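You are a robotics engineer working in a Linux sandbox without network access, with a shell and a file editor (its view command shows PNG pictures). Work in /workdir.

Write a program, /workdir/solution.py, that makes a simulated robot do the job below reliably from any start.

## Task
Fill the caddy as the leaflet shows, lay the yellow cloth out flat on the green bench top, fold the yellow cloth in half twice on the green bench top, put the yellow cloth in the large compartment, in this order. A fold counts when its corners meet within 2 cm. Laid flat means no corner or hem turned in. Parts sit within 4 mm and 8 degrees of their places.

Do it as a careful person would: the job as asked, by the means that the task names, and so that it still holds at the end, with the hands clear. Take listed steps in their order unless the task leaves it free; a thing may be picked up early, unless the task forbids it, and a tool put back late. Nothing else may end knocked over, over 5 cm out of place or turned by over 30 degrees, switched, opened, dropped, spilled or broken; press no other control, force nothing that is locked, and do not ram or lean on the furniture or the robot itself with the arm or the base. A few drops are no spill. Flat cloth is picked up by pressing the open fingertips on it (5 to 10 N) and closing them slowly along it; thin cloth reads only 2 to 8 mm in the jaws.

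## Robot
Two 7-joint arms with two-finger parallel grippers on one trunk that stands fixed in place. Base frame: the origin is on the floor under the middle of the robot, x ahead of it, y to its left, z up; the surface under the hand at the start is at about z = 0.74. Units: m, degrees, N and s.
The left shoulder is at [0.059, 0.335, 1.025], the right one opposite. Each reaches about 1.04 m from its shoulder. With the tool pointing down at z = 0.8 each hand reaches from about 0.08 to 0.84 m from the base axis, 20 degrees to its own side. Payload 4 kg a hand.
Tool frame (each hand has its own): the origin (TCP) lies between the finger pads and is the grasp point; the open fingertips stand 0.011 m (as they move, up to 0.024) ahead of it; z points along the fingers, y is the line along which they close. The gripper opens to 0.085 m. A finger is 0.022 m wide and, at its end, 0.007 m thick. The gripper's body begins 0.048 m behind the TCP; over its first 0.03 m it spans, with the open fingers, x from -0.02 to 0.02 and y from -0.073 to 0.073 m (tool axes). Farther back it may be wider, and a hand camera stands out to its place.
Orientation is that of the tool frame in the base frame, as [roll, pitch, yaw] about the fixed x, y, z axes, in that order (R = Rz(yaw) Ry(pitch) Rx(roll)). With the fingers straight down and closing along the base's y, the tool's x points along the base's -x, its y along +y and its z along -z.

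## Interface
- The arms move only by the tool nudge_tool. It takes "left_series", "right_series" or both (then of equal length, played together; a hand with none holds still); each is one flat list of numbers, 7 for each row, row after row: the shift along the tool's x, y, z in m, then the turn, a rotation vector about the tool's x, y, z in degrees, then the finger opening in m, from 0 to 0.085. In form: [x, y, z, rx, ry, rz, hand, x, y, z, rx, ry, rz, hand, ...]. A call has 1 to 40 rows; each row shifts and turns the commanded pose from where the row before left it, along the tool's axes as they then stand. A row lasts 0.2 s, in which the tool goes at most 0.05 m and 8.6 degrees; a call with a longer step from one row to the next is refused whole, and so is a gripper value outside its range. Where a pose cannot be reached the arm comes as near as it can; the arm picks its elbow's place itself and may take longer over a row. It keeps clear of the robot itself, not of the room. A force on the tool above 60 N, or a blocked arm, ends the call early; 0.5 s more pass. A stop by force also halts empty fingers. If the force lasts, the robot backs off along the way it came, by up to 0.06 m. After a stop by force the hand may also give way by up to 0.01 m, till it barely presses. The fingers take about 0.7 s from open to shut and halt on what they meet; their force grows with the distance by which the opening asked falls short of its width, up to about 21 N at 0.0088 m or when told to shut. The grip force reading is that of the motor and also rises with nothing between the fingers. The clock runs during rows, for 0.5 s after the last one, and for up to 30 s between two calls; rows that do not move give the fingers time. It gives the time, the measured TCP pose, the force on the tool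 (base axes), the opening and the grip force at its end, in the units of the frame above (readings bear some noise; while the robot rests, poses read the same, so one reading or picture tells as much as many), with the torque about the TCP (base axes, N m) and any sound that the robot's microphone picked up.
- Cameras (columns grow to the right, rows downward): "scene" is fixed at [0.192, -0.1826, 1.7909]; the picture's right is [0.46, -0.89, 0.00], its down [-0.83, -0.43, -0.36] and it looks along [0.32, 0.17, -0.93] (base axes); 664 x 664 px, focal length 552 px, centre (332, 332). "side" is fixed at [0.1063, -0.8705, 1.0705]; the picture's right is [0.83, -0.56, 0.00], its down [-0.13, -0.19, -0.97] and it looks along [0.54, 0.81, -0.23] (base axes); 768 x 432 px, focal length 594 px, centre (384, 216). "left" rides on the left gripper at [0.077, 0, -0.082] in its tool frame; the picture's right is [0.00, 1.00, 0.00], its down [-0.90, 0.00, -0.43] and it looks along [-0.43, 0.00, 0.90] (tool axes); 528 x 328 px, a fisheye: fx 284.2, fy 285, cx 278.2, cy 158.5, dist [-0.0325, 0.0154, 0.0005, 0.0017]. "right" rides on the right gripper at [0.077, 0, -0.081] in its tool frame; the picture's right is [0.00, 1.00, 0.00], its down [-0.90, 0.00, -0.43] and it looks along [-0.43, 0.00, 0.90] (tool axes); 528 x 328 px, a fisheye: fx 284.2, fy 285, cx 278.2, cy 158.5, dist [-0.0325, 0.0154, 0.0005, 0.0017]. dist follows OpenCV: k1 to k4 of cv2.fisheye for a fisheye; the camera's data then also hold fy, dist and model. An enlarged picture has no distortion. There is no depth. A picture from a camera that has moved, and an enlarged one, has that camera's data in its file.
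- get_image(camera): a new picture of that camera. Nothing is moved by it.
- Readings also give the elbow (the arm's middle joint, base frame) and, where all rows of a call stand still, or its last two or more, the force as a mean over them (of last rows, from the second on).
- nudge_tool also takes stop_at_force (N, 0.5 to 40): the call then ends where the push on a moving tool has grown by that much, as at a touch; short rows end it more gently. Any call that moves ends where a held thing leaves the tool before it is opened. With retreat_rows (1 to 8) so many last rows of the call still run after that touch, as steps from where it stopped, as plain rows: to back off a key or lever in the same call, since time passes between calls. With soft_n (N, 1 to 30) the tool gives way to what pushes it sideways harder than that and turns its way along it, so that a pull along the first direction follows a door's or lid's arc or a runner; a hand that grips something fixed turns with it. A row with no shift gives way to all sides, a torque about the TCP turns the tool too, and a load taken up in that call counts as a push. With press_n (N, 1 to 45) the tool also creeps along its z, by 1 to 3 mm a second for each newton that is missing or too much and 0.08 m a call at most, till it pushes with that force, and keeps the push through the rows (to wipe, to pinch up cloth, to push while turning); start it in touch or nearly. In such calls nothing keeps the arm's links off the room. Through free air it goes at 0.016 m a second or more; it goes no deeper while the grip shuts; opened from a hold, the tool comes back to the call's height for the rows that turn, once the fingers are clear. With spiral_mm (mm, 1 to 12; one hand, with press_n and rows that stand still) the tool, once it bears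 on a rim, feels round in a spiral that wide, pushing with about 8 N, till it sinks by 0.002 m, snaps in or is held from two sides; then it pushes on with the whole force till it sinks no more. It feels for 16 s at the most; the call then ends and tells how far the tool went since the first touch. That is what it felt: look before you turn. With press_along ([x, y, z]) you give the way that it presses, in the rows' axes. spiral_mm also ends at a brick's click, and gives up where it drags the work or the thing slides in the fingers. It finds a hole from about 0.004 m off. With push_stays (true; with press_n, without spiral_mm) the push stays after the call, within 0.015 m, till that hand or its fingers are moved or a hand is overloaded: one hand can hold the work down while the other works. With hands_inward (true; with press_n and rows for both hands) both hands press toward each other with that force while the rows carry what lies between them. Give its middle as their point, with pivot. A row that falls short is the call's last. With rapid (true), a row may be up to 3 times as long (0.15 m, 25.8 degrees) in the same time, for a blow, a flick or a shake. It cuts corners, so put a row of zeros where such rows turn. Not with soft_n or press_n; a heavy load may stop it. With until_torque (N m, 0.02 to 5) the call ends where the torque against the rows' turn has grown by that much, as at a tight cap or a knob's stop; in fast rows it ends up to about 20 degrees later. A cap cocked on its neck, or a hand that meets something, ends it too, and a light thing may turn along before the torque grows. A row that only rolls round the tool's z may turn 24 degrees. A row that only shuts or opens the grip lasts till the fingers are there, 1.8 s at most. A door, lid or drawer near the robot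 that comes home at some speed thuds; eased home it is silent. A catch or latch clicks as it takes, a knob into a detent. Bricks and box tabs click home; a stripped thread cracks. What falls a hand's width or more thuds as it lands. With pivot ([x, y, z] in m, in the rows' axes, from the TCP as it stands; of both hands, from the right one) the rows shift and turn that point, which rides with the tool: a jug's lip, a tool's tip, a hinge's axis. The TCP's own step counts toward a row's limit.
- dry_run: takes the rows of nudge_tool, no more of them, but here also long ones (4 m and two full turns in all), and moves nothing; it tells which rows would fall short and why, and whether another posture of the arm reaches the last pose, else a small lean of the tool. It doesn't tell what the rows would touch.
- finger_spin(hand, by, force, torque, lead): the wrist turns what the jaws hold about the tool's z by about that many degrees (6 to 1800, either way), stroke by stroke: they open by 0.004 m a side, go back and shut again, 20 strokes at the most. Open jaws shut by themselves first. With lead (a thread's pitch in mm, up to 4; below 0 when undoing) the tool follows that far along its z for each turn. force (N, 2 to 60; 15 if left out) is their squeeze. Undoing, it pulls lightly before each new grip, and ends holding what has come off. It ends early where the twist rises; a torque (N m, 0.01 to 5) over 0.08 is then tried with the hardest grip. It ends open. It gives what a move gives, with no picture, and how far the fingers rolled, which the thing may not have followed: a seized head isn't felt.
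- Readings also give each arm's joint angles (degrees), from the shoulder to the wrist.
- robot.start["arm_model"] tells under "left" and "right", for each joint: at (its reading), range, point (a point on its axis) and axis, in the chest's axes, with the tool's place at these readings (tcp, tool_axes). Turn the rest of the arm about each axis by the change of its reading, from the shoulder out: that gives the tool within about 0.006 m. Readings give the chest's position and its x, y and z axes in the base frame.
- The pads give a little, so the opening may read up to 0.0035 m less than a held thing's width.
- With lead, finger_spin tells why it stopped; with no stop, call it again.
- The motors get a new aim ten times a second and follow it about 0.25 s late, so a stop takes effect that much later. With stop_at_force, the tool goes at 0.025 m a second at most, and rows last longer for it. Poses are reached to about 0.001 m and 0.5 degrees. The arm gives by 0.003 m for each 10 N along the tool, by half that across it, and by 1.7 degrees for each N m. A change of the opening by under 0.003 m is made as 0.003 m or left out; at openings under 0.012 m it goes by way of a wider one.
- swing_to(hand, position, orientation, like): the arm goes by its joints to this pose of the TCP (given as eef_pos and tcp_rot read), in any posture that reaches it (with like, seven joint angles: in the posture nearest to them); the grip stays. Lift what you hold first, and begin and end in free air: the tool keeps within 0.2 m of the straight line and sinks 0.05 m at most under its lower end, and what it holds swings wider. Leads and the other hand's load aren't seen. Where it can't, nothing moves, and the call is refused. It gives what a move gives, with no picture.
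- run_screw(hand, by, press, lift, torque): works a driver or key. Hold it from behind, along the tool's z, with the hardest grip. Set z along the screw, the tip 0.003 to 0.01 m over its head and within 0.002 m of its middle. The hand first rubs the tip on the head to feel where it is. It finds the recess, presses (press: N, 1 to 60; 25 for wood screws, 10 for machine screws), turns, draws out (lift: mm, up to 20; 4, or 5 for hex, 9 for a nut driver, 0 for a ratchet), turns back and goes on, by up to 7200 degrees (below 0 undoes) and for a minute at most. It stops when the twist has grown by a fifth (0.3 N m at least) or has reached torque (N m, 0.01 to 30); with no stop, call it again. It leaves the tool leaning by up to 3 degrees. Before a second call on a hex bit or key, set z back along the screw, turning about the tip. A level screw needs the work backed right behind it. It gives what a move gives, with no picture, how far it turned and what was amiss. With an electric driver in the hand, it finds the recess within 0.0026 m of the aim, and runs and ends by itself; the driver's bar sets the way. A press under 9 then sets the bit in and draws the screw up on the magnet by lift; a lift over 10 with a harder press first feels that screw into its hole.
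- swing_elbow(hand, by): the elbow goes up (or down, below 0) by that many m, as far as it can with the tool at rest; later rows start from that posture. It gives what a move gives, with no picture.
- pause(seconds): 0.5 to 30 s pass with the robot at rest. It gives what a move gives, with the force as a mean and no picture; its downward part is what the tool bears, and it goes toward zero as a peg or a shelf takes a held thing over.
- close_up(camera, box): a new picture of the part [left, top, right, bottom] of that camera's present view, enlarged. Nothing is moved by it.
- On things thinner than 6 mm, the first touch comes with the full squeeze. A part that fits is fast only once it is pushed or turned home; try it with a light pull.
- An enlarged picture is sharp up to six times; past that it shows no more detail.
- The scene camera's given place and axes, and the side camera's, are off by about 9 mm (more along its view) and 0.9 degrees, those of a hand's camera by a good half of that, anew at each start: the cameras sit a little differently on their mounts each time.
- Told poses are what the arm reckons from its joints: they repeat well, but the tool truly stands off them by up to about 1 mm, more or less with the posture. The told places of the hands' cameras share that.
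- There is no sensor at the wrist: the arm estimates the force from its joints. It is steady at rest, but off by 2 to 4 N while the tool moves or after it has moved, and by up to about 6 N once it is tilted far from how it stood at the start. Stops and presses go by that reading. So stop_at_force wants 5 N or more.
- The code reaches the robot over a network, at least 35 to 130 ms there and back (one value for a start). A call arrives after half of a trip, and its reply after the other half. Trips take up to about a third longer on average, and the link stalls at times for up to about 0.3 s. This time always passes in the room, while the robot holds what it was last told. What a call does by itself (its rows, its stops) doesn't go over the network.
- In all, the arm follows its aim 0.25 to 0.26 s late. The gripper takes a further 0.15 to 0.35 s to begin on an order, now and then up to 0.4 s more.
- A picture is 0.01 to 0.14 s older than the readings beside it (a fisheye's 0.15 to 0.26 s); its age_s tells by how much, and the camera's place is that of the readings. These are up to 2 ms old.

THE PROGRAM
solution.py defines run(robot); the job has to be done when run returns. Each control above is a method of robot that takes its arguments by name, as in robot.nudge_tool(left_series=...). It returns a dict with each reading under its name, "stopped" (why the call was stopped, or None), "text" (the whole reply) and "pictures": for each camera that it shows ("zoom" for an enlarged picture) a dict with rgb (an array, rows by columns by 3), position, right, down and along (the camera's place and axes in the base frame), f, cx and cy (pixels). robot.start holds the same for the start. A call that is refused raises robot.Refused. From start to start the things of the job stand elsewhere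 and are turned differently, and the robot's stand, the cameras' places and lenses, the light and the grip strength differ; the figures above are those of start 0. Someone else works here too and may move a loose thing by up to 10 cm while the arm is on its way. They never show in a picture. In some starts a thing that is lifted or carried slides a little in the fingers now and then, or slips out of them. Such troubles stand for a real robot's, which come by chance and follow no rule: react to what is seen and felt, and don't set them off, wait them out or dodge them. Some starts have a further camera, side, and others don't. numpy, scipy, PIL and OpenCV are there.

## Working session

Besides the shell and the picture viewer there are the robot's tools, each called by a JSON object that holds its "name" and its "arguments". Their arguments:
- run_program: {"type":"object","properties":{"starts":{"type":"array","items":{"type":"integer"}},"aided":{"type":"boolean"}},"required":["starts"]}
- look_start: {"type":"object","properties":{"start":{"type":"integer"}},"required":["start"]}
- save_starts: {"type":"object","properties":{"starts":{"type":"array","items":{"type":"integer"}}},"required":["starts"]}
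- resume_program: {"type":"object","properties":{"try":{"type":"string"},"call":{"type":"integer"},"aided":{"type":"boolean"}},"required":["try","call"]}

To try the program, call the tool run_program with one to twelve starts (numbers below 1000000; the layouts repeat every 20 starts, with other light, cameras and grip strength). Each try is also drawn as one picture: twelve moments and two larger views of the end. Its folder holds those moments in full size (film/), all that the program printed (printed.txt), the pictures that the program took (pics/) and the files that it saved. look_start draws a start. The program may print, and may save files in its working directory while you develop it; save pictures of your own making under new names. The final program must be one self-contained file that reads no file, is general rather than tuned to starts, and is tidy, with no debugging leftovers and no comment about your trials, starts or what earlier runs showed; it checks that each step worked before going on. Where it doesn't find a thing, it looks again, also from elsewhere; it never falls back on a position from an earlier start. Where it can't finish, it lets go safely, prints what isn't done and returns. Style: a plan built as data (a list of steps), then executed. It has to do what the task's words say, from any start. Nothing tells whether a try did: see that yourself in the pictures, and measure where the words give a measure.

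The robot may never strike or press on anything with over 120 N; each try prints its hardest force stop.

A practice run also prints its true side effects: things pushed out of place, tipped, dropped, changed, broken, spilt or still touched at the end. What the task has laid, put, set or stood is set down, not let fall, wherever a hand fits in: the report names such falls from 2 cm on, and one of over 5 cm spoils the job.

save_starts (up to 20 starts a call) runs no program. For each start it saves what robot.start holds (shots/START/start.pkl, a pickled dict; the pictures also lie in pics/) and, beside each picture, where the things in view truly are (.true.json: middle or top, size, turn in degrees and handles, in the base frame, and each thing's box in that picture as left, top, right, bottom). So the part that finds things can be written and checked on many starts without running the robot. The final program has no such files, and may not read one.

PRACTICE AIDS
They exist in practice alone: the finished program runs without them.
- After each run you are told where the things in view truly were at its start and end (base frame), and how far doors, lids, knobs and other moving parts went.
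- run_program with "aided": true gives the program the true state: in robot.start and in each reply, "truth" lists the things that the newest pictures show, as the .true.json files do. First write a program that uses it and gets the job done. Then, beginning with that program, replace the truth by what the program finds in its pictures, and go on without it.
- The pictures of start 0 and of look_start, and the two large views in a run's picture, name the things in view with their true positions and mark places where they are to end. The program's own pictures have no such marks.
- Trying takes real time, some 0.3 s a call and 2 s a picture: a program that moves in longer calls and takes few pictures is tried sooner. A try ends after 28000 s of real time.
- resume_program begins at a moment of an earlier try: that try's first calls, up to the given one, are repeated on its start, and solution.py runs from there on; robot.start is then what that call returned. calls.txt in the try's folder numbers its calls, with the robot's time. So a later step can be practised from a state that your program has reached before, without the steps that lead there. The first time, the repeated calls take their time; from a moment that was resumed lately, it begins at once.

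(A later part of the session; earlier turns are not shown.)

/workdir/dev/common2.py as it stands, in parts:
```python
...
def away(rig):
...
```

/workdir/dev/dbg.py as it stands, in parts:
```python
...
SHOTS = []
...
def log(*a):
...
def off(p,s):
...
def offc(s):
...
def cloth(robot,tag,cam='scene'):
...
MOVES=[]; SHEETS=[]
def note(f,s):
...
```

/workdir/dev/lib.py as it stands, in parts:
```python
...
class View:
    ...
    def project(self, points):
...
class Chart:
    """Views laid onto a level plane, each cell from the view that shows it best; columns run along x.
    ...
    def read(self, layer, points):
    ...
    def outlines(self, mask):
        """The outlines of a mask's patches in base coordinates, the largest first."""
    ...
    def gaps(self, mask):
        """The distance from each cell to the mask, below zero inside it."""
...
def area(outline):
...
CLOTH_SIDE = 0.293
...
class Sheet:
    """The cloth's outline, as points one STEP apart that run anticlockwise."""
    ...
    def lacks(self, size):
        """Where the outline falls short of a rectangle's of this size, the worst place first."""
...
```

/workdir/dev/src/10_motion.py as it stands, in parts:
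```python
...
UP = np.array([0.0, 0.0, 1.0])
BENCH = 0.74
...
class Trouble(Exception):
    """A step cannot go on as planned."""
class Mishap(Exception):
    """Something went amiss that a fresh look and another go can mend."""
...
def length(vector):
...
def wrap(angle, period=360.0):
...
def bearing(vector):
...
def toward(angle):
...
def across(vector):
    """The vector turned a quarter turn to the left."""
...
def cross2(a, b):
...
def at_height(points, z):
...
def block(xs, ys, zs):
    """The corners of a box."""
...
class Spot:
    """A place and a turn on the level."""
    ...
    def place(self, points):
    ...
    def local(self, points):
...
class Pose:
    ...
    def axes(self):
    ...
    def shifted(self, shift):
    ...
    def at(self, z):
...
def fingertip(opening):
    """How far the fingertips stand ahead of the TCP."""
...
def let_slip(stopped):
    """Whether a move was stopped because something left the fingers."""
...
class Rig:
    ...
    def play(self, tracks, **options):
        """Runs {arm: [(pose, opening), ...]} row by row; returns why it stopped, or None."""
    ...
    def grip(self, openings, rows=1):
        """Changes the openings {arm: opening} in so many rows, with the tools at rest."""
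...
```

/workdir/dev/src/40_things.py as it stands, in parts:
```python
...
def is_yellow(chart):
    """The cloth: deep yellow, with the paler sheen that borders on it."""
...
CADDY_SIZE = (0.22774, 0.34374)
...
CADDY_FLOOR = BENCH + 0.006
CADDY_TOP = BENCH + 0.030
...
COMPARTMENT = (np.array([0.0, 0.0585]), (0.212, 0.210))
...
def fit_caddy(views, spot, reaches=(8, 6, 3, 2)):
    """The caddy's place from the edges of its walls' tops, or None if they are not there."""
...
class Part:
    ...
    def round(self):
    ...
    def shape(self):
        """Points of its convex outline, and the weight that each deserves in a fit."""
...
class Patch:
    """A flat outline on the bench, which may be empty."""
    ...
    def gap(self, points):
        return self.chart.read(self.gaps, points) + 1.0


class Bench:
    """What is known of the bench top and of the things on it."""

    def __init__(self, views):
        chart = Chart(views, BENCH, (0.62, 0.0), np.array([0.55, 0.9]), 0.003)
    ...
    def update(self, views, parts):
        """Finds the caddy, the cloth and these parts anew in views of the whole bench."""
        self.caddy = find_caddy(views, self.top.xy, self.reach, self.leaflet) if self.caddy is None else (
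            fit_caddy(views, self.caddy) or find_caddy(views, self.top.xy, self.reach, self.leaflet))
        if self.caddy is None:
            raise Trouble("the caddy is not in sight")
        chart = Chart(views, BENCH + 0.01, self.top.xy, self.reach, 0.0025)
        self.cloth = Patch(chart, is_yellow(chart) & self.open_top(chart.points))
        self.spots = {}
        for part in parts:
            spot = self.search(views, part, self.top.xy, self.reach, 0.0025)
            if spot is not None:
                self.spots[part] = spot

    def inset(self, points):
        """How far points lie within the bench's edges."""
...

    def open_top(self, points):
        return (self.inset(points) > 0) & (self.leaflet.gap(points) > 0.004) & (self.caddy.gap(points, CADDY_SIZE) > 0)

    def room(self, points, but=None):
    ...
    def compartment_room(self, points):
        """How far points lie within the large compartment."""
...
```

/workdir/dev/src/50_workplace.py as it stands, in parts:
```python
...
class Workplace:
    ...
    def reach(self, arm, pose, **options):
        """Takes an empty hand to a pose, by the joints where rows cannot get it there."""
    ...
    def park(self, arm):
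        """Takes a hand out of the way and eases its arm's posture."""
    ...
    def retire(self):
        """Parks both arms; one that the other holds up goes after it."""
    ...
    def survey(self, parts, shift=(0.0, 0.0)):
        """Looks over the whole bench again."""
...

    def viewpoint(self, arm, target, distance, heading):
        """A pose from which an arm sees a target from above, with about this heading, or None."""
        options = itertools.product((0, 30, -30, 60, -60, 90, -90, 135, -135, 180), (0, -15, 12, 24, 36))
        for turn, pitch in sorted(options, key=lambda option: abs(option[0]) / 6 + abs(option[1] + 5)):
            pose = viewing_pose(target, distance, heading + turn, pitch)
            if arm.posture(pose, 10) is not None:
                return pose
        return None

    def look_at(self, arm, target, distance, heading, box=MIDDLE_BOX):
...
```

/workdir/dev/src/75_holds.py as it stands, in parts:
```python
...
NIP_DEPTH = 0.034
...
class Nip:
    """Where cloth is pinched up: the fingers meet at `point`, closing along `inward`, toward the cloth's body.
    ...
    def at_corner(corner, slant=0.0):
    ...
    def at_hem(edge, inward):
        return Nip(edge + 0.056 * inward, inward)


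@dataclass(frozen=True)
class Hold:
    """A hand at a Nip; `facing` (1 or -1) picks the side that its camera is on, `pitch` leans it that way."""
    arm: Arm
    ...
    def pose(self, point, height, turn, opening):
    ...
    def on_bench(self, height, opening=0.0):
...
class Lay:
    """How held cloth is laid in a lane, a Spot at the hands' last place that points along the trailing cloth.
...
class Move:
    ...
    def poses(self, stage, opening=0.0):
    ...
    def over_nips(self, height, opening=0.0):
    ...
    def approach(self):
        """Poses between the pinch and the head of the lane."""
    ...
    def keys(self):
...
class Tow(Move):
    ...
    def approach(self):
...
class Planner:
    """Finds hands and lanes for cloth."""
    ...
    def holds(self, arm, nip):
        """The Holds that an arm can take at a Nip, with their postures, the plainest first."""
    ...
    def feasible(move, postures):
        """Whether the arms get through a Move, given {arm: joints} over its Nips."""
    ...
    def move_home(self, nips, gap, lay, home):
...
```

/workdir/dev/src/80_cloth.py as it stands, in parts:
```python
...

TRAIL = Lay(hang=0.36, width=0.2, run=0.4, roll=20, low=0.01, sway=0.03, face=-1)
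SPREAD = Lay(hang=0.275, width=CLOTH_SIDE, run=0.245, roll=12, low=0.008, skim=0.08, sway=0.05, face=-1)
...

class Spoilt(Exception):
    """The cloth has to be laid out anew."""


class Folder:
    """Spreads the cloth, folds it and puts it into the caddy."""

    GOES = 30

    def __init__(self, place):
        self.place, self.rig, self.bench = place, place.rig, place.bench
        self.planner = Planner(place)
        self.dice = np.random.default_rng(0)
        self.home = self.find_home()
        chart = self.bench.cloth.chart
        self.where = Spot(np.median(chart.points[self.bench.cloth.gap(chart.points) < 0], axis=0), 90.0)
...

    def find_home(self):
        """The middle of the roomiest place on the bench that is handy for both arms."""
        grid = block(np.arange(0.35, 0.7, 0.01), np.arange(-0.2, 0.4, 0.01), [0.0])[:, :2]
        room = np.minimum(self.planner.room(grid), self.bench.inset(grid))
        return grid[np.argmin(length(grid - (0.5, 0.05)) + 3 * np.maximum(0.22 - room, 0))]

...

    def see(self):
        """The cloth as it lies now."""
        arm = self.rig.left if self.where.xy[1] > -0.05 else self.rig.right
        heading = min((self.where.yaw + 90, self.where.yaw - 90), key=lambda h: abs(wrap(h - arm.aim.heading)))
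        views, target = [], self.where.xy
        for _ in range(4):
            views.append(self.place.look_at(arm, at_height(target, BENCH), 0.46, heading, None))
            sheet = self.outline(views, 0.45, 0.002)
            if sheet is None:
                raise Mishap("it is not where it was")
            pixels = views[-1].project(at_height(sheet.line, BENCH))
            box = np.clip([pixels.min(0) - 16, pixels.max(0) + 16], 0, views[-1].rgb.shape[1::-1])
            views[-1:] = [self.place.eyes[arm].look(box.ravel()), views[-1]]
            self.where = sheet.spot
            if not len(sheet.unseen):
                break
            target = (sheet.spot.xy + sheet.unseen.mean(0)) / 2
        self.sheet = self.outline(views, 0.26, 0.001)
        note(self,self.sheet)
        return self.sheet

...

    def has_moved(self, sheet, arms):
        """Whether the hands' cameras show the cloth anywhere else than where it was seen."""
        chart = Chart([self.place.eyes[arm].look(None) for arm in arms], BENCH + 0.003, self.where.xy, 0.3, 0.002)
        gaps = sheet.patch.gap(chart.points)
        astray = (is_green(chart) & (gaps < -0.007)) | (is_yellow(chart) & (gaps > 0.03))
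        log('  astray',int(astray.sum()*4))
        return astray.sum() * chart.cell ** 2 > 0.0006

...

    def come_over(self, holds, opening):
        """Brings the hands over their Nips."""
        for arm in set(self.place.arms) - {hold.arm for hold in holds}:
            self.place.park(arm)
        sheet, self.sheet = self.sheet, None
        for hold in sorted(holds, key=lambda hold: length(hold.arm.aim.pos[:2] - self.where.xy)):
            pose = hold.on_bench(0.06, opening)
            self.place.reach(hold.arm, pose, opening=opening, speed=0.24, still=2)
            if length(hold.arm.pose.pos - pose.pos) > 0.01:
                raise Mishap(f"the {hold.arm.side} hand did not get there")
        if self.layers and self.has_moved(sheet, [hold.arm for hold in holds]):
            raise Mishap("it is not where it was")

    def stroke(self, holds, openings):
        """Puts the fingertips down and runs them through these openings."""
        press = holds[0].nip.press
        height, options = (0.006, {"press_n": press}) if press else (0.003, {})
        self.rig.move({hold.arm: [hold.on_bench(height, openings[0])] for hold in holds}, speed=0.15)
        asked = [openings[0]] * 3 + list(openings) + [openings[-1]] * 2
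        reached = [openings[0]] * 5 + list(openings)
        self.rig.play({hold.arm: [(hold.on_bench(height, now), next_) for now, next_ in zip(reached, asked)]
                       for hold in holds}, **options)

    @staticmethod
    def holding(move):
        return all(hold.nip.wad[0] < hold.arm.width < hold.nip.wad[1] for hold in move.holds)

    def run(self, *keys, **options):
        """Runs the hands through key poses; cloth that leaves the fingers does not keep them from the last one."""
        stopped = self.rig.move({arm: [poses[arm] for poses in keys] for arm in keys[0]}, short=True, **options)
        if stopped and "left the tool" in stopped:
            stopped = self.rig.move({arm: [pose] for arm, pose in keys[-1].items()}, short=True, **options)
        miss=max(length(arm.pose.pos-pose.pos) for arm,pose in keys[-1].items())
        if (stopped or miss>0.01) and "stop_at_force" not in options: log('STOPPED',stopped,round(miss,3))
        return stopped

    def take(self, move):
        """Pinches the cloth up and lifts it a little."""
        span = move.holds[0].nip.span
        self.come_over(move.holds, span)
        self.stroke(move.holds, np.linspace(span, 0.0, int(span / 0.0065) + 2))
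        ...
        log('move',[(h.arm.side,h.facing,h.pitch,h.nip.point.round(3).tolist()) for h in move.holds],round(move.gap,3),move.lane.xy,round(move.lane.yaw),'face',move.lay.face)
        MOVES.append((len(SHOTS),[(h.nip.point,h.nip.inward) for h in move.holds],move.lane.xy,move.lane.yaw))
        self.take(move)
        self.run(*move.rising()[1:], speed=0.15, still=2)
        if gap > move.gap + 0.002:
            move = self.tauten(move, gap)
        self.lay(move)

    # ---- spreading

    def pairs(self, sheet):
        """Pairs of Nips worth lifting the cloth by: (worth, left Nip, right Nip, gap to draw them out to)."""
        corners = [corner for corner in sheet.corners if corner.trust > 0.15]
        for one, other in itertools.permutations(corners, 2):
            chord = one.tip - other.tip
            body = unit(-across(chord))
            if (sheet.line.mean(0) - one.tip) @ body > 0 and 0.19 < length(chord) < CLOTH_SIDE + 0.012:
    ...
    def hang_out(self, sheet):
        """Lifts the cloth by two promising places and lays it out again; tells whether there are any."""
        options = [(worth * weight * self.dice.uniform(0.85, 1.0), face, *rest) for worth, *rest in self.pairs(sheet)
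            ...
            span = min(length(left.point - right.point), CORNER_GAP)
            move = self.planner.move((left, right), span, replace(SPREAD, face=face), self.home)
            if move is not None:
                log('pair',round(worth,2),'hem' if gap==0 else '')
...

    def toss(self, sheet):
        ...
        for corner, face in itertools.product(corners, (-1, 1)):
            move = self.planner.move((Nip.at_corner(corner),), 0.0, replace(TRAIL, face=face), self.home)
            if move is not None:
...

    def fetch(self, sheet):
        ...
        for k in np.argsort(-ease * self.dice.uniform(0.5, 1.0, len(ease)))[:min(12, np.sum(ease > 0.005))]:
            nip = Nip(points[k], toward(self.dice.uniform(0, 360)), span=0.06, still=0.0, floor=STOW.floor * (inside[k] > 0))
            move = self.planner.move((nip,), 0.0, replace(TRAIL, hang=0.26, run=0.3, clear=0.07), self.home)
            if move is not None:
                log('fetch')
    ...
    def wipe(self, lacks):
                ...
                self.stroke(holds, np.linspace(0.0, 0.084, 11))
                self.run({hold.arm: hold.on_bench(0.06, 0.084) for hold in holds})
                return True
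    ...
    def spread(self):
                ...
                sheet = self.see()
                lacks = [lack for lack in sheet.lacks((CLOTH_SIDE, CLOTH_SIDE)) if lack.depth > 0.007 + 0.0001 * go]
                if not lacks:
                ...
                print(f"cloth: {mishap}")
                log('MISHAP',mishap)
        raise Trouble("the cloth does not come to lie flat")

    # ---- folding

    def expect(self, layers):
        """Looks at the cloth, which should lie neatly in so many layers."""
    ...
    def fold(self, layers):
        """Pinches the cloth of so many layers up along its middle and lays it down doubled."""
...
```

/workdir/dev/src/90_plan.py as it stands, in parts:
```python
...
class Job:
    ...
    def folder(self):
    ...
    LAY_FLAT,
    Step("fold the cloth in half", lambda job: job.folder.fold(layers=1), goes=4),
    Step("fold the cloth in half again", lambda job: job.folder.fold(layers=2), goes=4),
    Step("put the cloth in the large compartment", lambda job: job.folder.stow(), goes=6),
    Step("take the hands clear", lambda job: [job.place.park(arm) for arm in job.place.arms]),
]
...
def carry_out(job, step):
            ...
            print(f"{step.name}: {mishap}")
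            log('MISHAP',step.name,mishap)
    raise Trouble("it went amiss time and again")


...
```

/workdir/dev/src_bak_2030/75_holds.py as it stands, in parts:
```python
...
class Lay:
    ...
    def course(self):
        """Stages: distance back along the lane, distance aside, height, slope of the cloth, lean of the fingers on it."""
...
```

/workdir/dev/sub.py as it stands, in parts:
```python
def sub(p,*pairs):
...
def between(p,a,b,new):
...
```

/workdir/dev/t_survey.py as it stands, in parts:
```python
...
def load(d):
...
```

```bash
cd /workdir/dev; python3 - <<'EOF'
from sub import *
P='src/80_cloth.py'
between(P,'TRAIL = Lay(','class Spoilt','''TRAIL = Lay(0.36, 0.2, face=-1, course=(
    (0.418, 0, 0.378, 65, 90), (0.202, 0, 0.18, 40, 67), (0.018, 0, 0.01, 0, 20),
    (0.012, 0.021, 0.01, 0, 20), (0.005, -0.021, 0.01, 0, 20), (0, 0, 0.01, 0, 20)))
FETCH = Lay(0.26, 0.2, face=-1, hoist=True, course=((0.32, 0, 0.31, 65, 90), (0.15, 0, 0.13, 40, 67), (0, 0, 0.01, 0, 20)))
SPREAD = Lay(0.275, CLOTH_SIDE, face=-1, course=(
    (0.355, 0, 0.292, 65, 90), (0.275, 0, 0.255, 58, 86), (0.143, 0, 0.138, 40, 63), (0.03, 0, 0.008, 0, 12),
    (0.02, 0.035, 0.008, 0, 12), (0.008, -0.035, 0.008, 0, 12), (0, 0, 0.008, 0, 12)))
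FIRST_FOLD = Lay(0.135, CLOTH_SIDE, hoist=True, course=(
    (0.235, 0, 0.153, 65, 90), (0.135, 0, 0.115, 58, 86), (0.062, 0, 0.068, 40, 76), (0, 0, 0.013, 0, 38)))
STOW = Lay(0.18, 0.21, course=((0.3, 0, 0.06, 0, 35), (0.2, 0, 0.06, 0, 35), (0.1, 0, 0.045, 0, 30), (0, 0, 0.019, 0, 13)))
CORNER_GAP = CLOTH_SIDE - np.sqrt(2) * NIP_DEPTH
# For cloth in so many layers: the least and the most that its outline measures when it lies neatly.
NEAT = {1: ((0.284, 0.284), (0.306, 0.306)), 2: ((0.284, 0.141), (0.307, 0.156)), 4: ((0.143, 0.143), (0.1605, 0.158))}


def second_fold(edge):
    """The Lay that draws the doubled strip in over the bench's end, this far back, which combs its corners out."""
    return Lay(0.138, CLOTH_SIDE / 2, hoist=True, course=(
        (edge + 0.04, 0, 0.158, 65, 90), (edge + 0.04, 0, 0.07, 65, 90), (edge - 0.03, 0, 0.055, 55, 85),
        (edge - 0.14, 0, 0.03, 10, 45), (0, 0, 0.016, 0, 38)))


''')
between(P,'    GOES = 30','    def find_home','''    GOES = 60

    def __init__(self, place):
        self.place, self.rig, self.bench = place, place.rig, place.bench
        self.planner = Planner(place)
        self.dice = np.random.default_rng(0)
        self.home = self.find_home()
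        self.where = Spot(self.bench.cloth.middle(self.home), 90.0)
        self.sheet, self.layers = None, 0
        self.last = None                # the Move by which it was laid
        self.closed = None              # the way from its middle to the side or corner that its folds have closed

''')
between(P,'    def see(self):','    def has_moved','''    def see(self, floor=BENCH):
        """The cloth as it lies now."""
        for shift in ((0.0, 0.0), (-0.06, 0.03), None):
            self.sheet = self.look(floor)
            if self.sheet is not None:
                note(self,self.sheet)
                return self.sheet
            if shift is not None:
                self.place.survey([], shift)
                self.where = replace(self.where, xy=self.bench.cloth.middle(self.home))
        raise Trouble("the cloth is not in sight")

    def look(self, floor):
        """The cloth, if it is about where it was, from as many views as it takes to see all its outline."""
        arm = self.rig.left if self.where.xy[1] > -0.05 else self.rig.right
        heading = min((self.where.yaw + 90, self.where.yaw - 90), key=lambda h: abs(wrap(h - arm.aim.heading)))
        views, target = [], self.where.xy
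        for _ in range(4):
            views.append(self.place.look_at(arm, at_height(target, BENCH), 0.46, heading, None))
            sheet = self.outline(views, floor, 0.45, 0.002)
            if sheet is None:
                return None
            pixels = views[-1].project(at_height(sheet.line, floor))
            box = np.clip([pixels.min(0) - 16, pixels.max(0) + 16], 0, views[-1].rgb.shape[1::-1])
            views[-1:] = [self.place.eyes[arm].look(box.ravel()), views[-1]]
            self.where = sheet.spot
            if not len(sheet.unseen):
                break
            target = (sheet.spot.xy + sheet.unseen.mean(0)) / 2
        return self.outline(views, floor, 0.26, 0.001)

    def outline(self, views, floor, reach, cell):
        chart = Chart(views, floor + 0.003, self.where.xy, reach, cell)
        lines = chart.outlines(is_yellow(chart))
        return Sheet(chart, lines[0]) if lines and area(lines[0]) > 0.004 else None

''')
between(P,'    def come_over(self','    # ---- spreading','''    def come_over(self, holds, opening):
        """Brings the hands over their Nips."""
        for arm in set(self.place.arms) - {hold.arm for hold in holds}:
            self.place.park(arm)
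        sheet, self.sheet = self.sheet, None
        for hold in sorted(holds, key=lambda hold: length(hold.arm.aim.pos[:2] - self.where.xy)):
            self.place.reach(hold.arm, hold.on_bench(0.06, opening), opening=opening, speed=0.24, still=2)
        if self.layers and self.has_moved(sheet, [hold.arm for hold in holds]):
            raise Mishap("it is not where it was")

    def stroke(self, holds, openings):
        """Presses the fingertips down and runs them through these openings."""
        self.rig.move({hold.arm: [hold.on_bench(0.006, openings[0])] for hold in holds}, speed=0.15)
        asked = [openings[0]] * 3 + list(openings) + [openings[-1]] * 2
        reached = [openings[0]] * 5 + list(openings)
        self.rig.play({hold.arm: [(hold.on_bench(0.006, now), next_) for now, next_ in zip(reached, asked)]
                       for hold in holds}, press_n=holds[0].nip.press)

    @staticmethod
    def holding(move):
        return all(hold.nip.wad[0] < hold.arm.width < hold.nip.wad[1] for hold in move.holds)

    def run(self, *keys, **options):
        """Runs the hands through key poses; returns why they stopped, or None."""
        return self.rig.move({arm: [poses[arm] for poses in keys] for arm in keys[0]}, short=True, **options)

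    def shake_off(self, poses, **options):
        """Takes the hands to poses, also where cloth leaves the fingers on the way."""
        for _ in range(3):
            if not let_slip(self.run(poses, **options)):
                break

    def carry(self, move, keys, **options):
        """Runs the held cloth through key poses."""
        stopped = self.run(*keys, **options)
        if not self.holding(move):
            raise Mishap("it slipped out of the fingers")
        if stopped or any(length(arm.pose.pos - pose.pos) > 0.02 for arm, pose in keys[-1].items()):
            log('STOPPED',stopped,[round(length(arm.pose.pos-pose.pos),3) for arm,pose in keys[-1].items()])
            raise Mishap("the hands did not get through with it")

    def take(self, move):
        """Pinches the cloth up and lifts it a little."""
        span = move.holds[0].nip.span
        self.come_over(move.holds, span)
        if not self.planner.feasible(move, {hold.arm: hold.arm.joints for hold in move.holds}):
            raise Mishap("the arms stand awkwardly")
        self.stroke(move.holds, np.linspace(span, 0.0, int(span / 0.0065) + 2))
        w=[h.arm.width for h in move.holds]
        self.rig.play({hold.arm: [(hold.arm.aim.shifted(0.001 * min(row, 6) * UP), 0.0) for row in range(1, 9)]
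                       for hold in move.holds})
        v=[h.arm.width for h in move.holds]
        if self.holding(move):
            self.run(move.over_nips(0.05), speed=0.1)
        log('  lifted',w,v,[h.arm.width for h in move.holds])
        if not self.holding(move):
            self.let_go(move)
            raise Mishap("the fingers did not get hold of it")

    def let_go(self, move):
        """Lets go of the cloth where it was taken up."""
        self.shake_off(move.over_nips(0.012), speed=0.1)
        self.rig.grip({hold.arm: 0.03 for hold in move.holds}, 3)
        self.shake_off(move.over_nips(0.1))

    def put_back(self, move):
        """Brings what the hands still hold back to where it was taken up."""
        self.last = None
        self.shake_off({hold.arm: hold.arm.aim.at(max(hold.arm.aim.pos[2], BENCH + 0.09)) for hold in move.holds})
        self.shake_off(move.approach()[0])
        self.let_go(move)

    def tauten(self, move, gap):
        """Draws the hands apart till the cloth is taut, to this gap at most; returns the Move with the gap reached."""
        stopped = self.run(replace(move, gap=gap).poses(move.lay.course[0]), speed=0.03, stop_at_force=6)
        tips = [hold.arm.pose.pos + fingertip(0.0) * hold.arm.pose.axes[:, 2] for hold in move.holds]
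        log('  taut',bool(stopped),round(move.gap,3),round(length(tips[0]-tips[1]),3))
        return replace(move, gap=min(length(tips[0] - tips[1]) - 0.004 * bool(stopped), gap))

    def release(self, move):
        """Opens the leaning fingers so that the lower one stays where it is, and draws them away."""
        lay = move.lay
        rise = 0.55 * toward(lay.course[-1][-1])[1]
        steps = list(zip((0, 0, 0.008, 0.016, 0.024), (0.008, 0.016, 0.024, 0.024, 0.024)))
        self.rig.play({hold.arm: [(hold.arm.aim.shifted(rise * now * UP), asked) for now, asked in steps]
                       for hold in move.holds})
        for stage in lay.parting:
            self.shake_off(move.poses(stage, 0.024), speed=0.1)
        self.where = Spot(move.lane.place([lay.hang / 2 - 0.01, 0.0]), move.lane.yaw + 90 * (lay.width > lay.hang))
        self.last = move

    def perform(self, move, gap=0.0):
        """Takes the cloth up, draws it out to a gap, lays it along its lane and lets go of it."""
        log('move',[(h.arm.side,h.facing,h.pitch,h.nip.point.round(3).tolist()) for h in move.holds],round(move.gap,3),move.lane.xy,round(move.lane.yaw),'face',move.lay.face)
        MOVES.append((len(SHOTS),[(h.nip.point,h.nip.inward) for h in move.holds],move.lane.xy,move.lane.yaw))
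        self.take(move)
        try:
            self.carry(move, [*move.approach(), move.poses(move.lay.course[0])], speed=0.15, still=2)
            drawn = self.tauten(move, gap) if gap > move.gap + 0.002 else move
            self.carry(drawn, [drawn.poses(stage) for stage in move.lay.course[1:]], speed=0.1, still=1)
            log('  laid',[h.arm.width for h in move.holds],*[h.arm.force.round() for h in move.holds])
        except Mishap:
            self.put_back(move)
            raise
        self.release(drawn)

''')
sub(P,('self.planner.move((left, right), span, replace(SPREAD, face=face), self.home)','self.planner.move_home((left, right), span, replace(SPREAD, face=face), self.home)'),
('self.planner.move((Nip.at_corner(corner),), 0.0, replace(TRAIL, face=face), self.home)','self.planner.move_home((Nip.at_corner(corner),), 0.0, replace(TRAIL, face=face), self.home)'),
('''            nip = Nip(points[k], toward(self.dice.uniform(0, 360)), span=0.06, still=0.0, floor=STOW.floor * (inside[k] > 0))
            move = self.planner.move((nip,), 0.0, replace(TRAIL, hang=0.26, run=0.3, clear=0.07), self.home)
''','''            floor = CADDY_FLOOR - BENCH if inside[k] > 0 else 0.0
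            nip = Nip(points[k], toward(self.dice.uniform(0, 360)), span=0.06, still=0.0, floor=floor)
            move = self.planner.move_home((nip,), 0.0, FETCH, self.home)
'''),
("self.run({hold.arm: hold.on_bench(0.06, 0.084) for hold in holds})","self.shake_off({hold.arm: hold.on_bench(0.06, 0.084) for hold in holds})"),
("lack.depth > 0.007 + 0.0001 * go]","lack.depth > min(0.007 + 0.0001 * go, 0.01)]"),
("""                log('MISHAP',mishap)
""","""                log('MISHAP',mishap)
                self.place.retire()
"""))
between(P,'    def expect(self, layers):',None,'''    def expect(self, layers, floor=BENCH):
        """Looks at the cloth, which should lie neatly in so many layers."""
        sheet = self.sheet if self.sheet is not None else self.see(floor)
        least, most = NEAT[layers]
        lack = sheet.lacks(CLOTH_SIDE * np.array({1: (1, 1), 2: (1, 0.5), 4: (0.5, 0.5)}[layers]))[0].depth
        fill = area(sheet.line) / sheet.size.prod()
        log('expect',layers,(sheet.size*1000).round(),'lack',round(lack*1000),'fill %.3f'%fill)
        if np.any(sheet.size < least) or np.any(sheet.size > most) or lack > 0.012 or fill < 0.93:
            raise Spoilt("it does not lie as it should")
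        self.layers = layers
        return sheet

    def fold_once(self):
        """Pinches the flat cloth up along its middle with both hands and lays it down doubled."""
        spot, gap, options = self.expect(1).spot, CLOTH_SIDE - 0.037, []
        for trail in (toward(spot.yaw + turn) for turn in (0, 90, 180, 270)):
            nips = [Nip.at_crease(spot.xy + side * gap / 2 * across(trail), trail, (0.0009, 0.0048)) for side in (1, -1)]
            move = self.planner.move_home(nips, gap * 1.023, FIRST_FOLD, self.home)
            if move is not None:
                curled_below = self.last is not None and trail @ toward(self.last.lane.yaw) > -0.5
                options.append((sum(abs(hold.pitch) for hold in move.holds) + abs(wrap(move.lane.yaw - bearing(trail))) / 10
                                + 15 * curled_below + self.dice.uniform(0, 5), move))
        if not options:
            raise Spoilt("the hands cannot reach its middle")
        move = min(options, key=lambda option: option[0])[1]
        log('fold 1 along last trail',self.last and round(move.holds[0].nip.inward@toward(self.last.lane.yaw),1))
        self.perform(move)
        self.closed = -toward(move.lane.yaw)
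        self.expect(2)

    def combing_lanes(self, holds):
        """Lanes that run in from the bench's left end, with room for the folded cloth and for towing it off."""
        end, lanes = self.bench.left_end(), []
        for edge, aside in itertools.product(np.arange(0.26, 0.6, 0.04), np.arange(-0.26, 0.2, 0.03)):
            lane = replace(end, xy=end.place([-edge, aside]))
            swept = lane.place(block(np.linspace(-0.06, edge - 0.11, 8), (-0.075, 0.075), [0.0]))
            room = min(self.planner.room(swept).min(), self.bench.inset(swept).min())
            crowded = max(0.06 - room, 0) + max(0.2 - self.bench.caddy.gap(lane.xy, CADDY_SIZE), 0) / 4
            if room > 0.015 and holds[0].arm is self.rig.left:
                turn = abs(wrap(lane.yaw - bearing(holds[0].nip.inward)))
                cost = length(lane.xy - (0.45, 0.12)) + 4 * crowded + turn / 1000 + self.dice.uniform(0, 0.02)
                lanes.append((cost, second_fold(edge), lane))
        return sorted(lanes, key=lambda lane: lane[0])[:16]

    def fold_again(self):
        """Pinches the doubled cloth up at its middle with one hand and lays it down doubled again."""
        spot = self.expect(2).spot
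        for trail in sorted((toward(spot.yaw + turn) for turn in (0, 180)), key=lambda way: -way[1]):
            move = self.planner.move((Nip.at_crease(spot.xy, trail, (0.0029, 0.0065)),), 0.0, self.combing_lanes)
            if move is not None:
                log('fold 2')
                self.perform(move)
                self.closed = toward(move.lane.yaw + np.copysign(135, cross2(trail, self.closed)))
                self.expect(4)
                return
        raise Spoilt("the hand cannot reach its middle")

    # ---- stowing

    def towing_lanes(self, holds):
        """Lanes along the large compartment's diagonals to which the cloth can be towed."""
        caddy, start, lanes = self.bench.caddy, holds[0].nip.point, []
        middle = caddy.place(COMPARTMENT[0])
        for turn, skew in itertools.product((45, 135, 225, 315), (0, 7, -7, 14, -14)):
            yaw = caddy.yaw + turn + skew
            lane = Spot(middle - 0.08 * toward(yaw), yaw)
            head = lane.place(STOW.course[0][:2])
            path = np.vstack([np.linspace(start, head, 10), np.linspace(head, middle, 5)])
            room = min(self.bench.leaflet.gap(path).min() - 0.04, self.bench.inset(path).min())
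            bend = abs(wrap(bearing(start - head) - yaw))
            if room > 0.02 and bend < 100:
                lanes.append((bend / 200 + abs(skew) / 80 + 6 * max(0.1 - room, 0), STOW, lane))
        return lanes

    def stow(self):
        """Takes the folded cloth by its closed corner and tows it over the wall into the large compartment."""
        sheet = self.expect(4)
        self.place.sight_caddy()
        inward = min((toward(sheet.spot.yaw + turn) for turn in (45, 135, 225, 315)), key=lambda way: way @ self.closed)
        tip = sheet.spot.place(np.sign(sheet.spot.local(sheet.spot.xy - inward)) * sheet.size / 2)
        tip += inward * np.min((sheet.line - tip) @ inward)
        nip = Nip(tip + 0.03 * inward, inward, span=0.041, wad=(0.0009, 0.012), press=9)
        move = self.planner.move((nip,), 0.0, self.towing_lanes, Tow)
        if move is None:
            raise Spoilt("no hand can tow it to the caddy")
        self.perform(move)
        if self.bench.compartment_room(self.expect(4, CADDY_FLOOR).line).min() < -0.004:
            raise Spoilt("it does not lie within the compartment")
''')
sub('src/75_holds.py',('''        return Nip(edge + 0.056 * inward, inward)
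''','''        return Nip(edge + 0.056 * inward, inward)

    @staticmethod
    def at_crease(point, inward, wad):
        return Nip(point, inward, span=0.042, still=0.0, wad=wad, press=11)
'''))
sub('src/40_things.py',('''        return self.chart.read(self.gaps, points) + 1.0
''','''        return self.chart.read(self.gaps, points) + 1.0

    def middle(self, otherwise):
        """The point that lies deepest in it."""
        deepest = np.unravel_index(np.argmin(self.gaps), self.gaps.shape)
        return self.chart.points[deepest] if self.gaps[deepest] < -1.0 else otherwise
'''),
("self.cloth = Patch(chart, is_yellow(chart) & self.open_top(chart.points))","self.cloth = Patch(chart, is_yellow(chart) & (self.inset(chart.points) > 0) & (self.leaflet.gap(chart.points) > 0.004))"),
('''    def open_top(self, points):
        return (self.inset(points) > 0) & (self.leaflet.gap(points) > 0.004) & (self.caddy.gap(points, CADDY_SIZE) > 0)
''','''    def left_end(self):
        """The middle of the bench's left end, as a Spot that points out."""
        turn = max((0, 90, 180, 270), key=lambda turn: toward(self.top.yaw + turn)[1])
        return Spot(self.top.place(toward(turn) * self.size / 2), self.top.yaw + turn)
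'''))
sub('src/50_workplace.py',('''    def viewpoint(self''','''    def sight_caddy(self):
        """Measures anew where the caddy stands; returns a view of it."""
        caddy = self.bench.caddy
        arm = self.rig.left if caddy.xy[1] > 0.0 else self.rig.right
        for _ in range(2):
            view = self.look_at(arm, at_height(self.bench.caddy.xy, CADDY_TOP), 0.4, caddy.yaw, None)
            found = fit_caddy([view], self.bench.caddy)
            log('caddy',found and offc(found))
            if found is not None:
                self.bench.caddy = found
                break
            self.survey([])
        return view

    def viewpoint(self'''))
sub('src/90_plan.py',("job.folder.fold(layers=1)","job.folder.fold_once()"),("job.folder.fold(layers=2)","job.folder.fold_again()"),
("lambda job: [job.place.park(arm) for arm in job.place.arms]","lambda job: job.place.retire()"),
("""            log('MISHAP',step.name,mishap)
""","""            log('MISHAP',step.name,mishap)
            job.place.retire()
"""))
EOF
./build.sh;python3 t_trust.py; python3 - <<'EOF'
import numpy as np
R=np.load('/workdir/dev/cache/trust.npy'); y=R[:,1]<0.012
for lo,hi in ((0,.05),(.05,.15),(.15,.3),(.3,.5),(.5,.7),(.7,1)):
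    m=(R[:,0]>=lo)&(R[:,0]<hi); print(lo,hi,m.sum(),y[m].mean().round(2),end=' || ')
    for k,n in ((1,'toss'),(2,'pair'),(3,'hem')):
        for z,nm in ((R[:,6]<0.03,'front'),(R[:,6]>R[:,7]-0.02,'rear'),((R[:,6]>=0.03)&(R[:,6]<=R[:,7]-0.02),'mid')):
            q=m&(R[:,4]==k)&z; print(n,nm,'%d/%d'%(y[q].sum(),q.sum()),end='; ')
    print()
EOF
```

```text
0 0.05 283 0.05 || toss front 1/52; toss rear 0/7; toss mid 6/135; pair front 1/15; pair rear 1/8; pair mid 1/9; hem front 1/29; hem rear 2/2; hem mid 0/13; 
0.05 0.15 179 0.1 || toss front 3/33; toss rear 1/17; toss mid 5/47; pair front 1/21; pair rear 0/6; pair mid 1/6; hem front 2/24; hem rear 2/7; hem mid 2/17; 
0.15 0.3 179 0.26 || toss front 6/29; toss rear 6/45; toss mid 16/33; pair front 4/17; pair rear 0/7; pair mid 3/7; hem front 1/14; hem rear 7/10; hem mid 3/11; 
0.3 0.5 136 0.38 || toss front 8/27; toss rear 8/18; toss mid 12/33; pair front 2/9; pair rear 7/8; pair mid 3/6; hem front 4/17; hem rear 4/6; hem mid 3/9; 
0.5 0.7 130 0.54 || toss front 11/20; toss rear 7/13; toss mid 14/24; pair front 4/12; pair rear 4/6; pair mid 4/6; hem front 10/25; hem rear 4/4; hem mid 5/7; 
0.7 1 215 0.88 || toss front 17/18; toss rear 43/45; toss mid 56/59; pair front 5/8; pair rear 17/23; pair mid 7/7; hem front 6/7; hem rear 24/26; hem mid 12/16; 
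```

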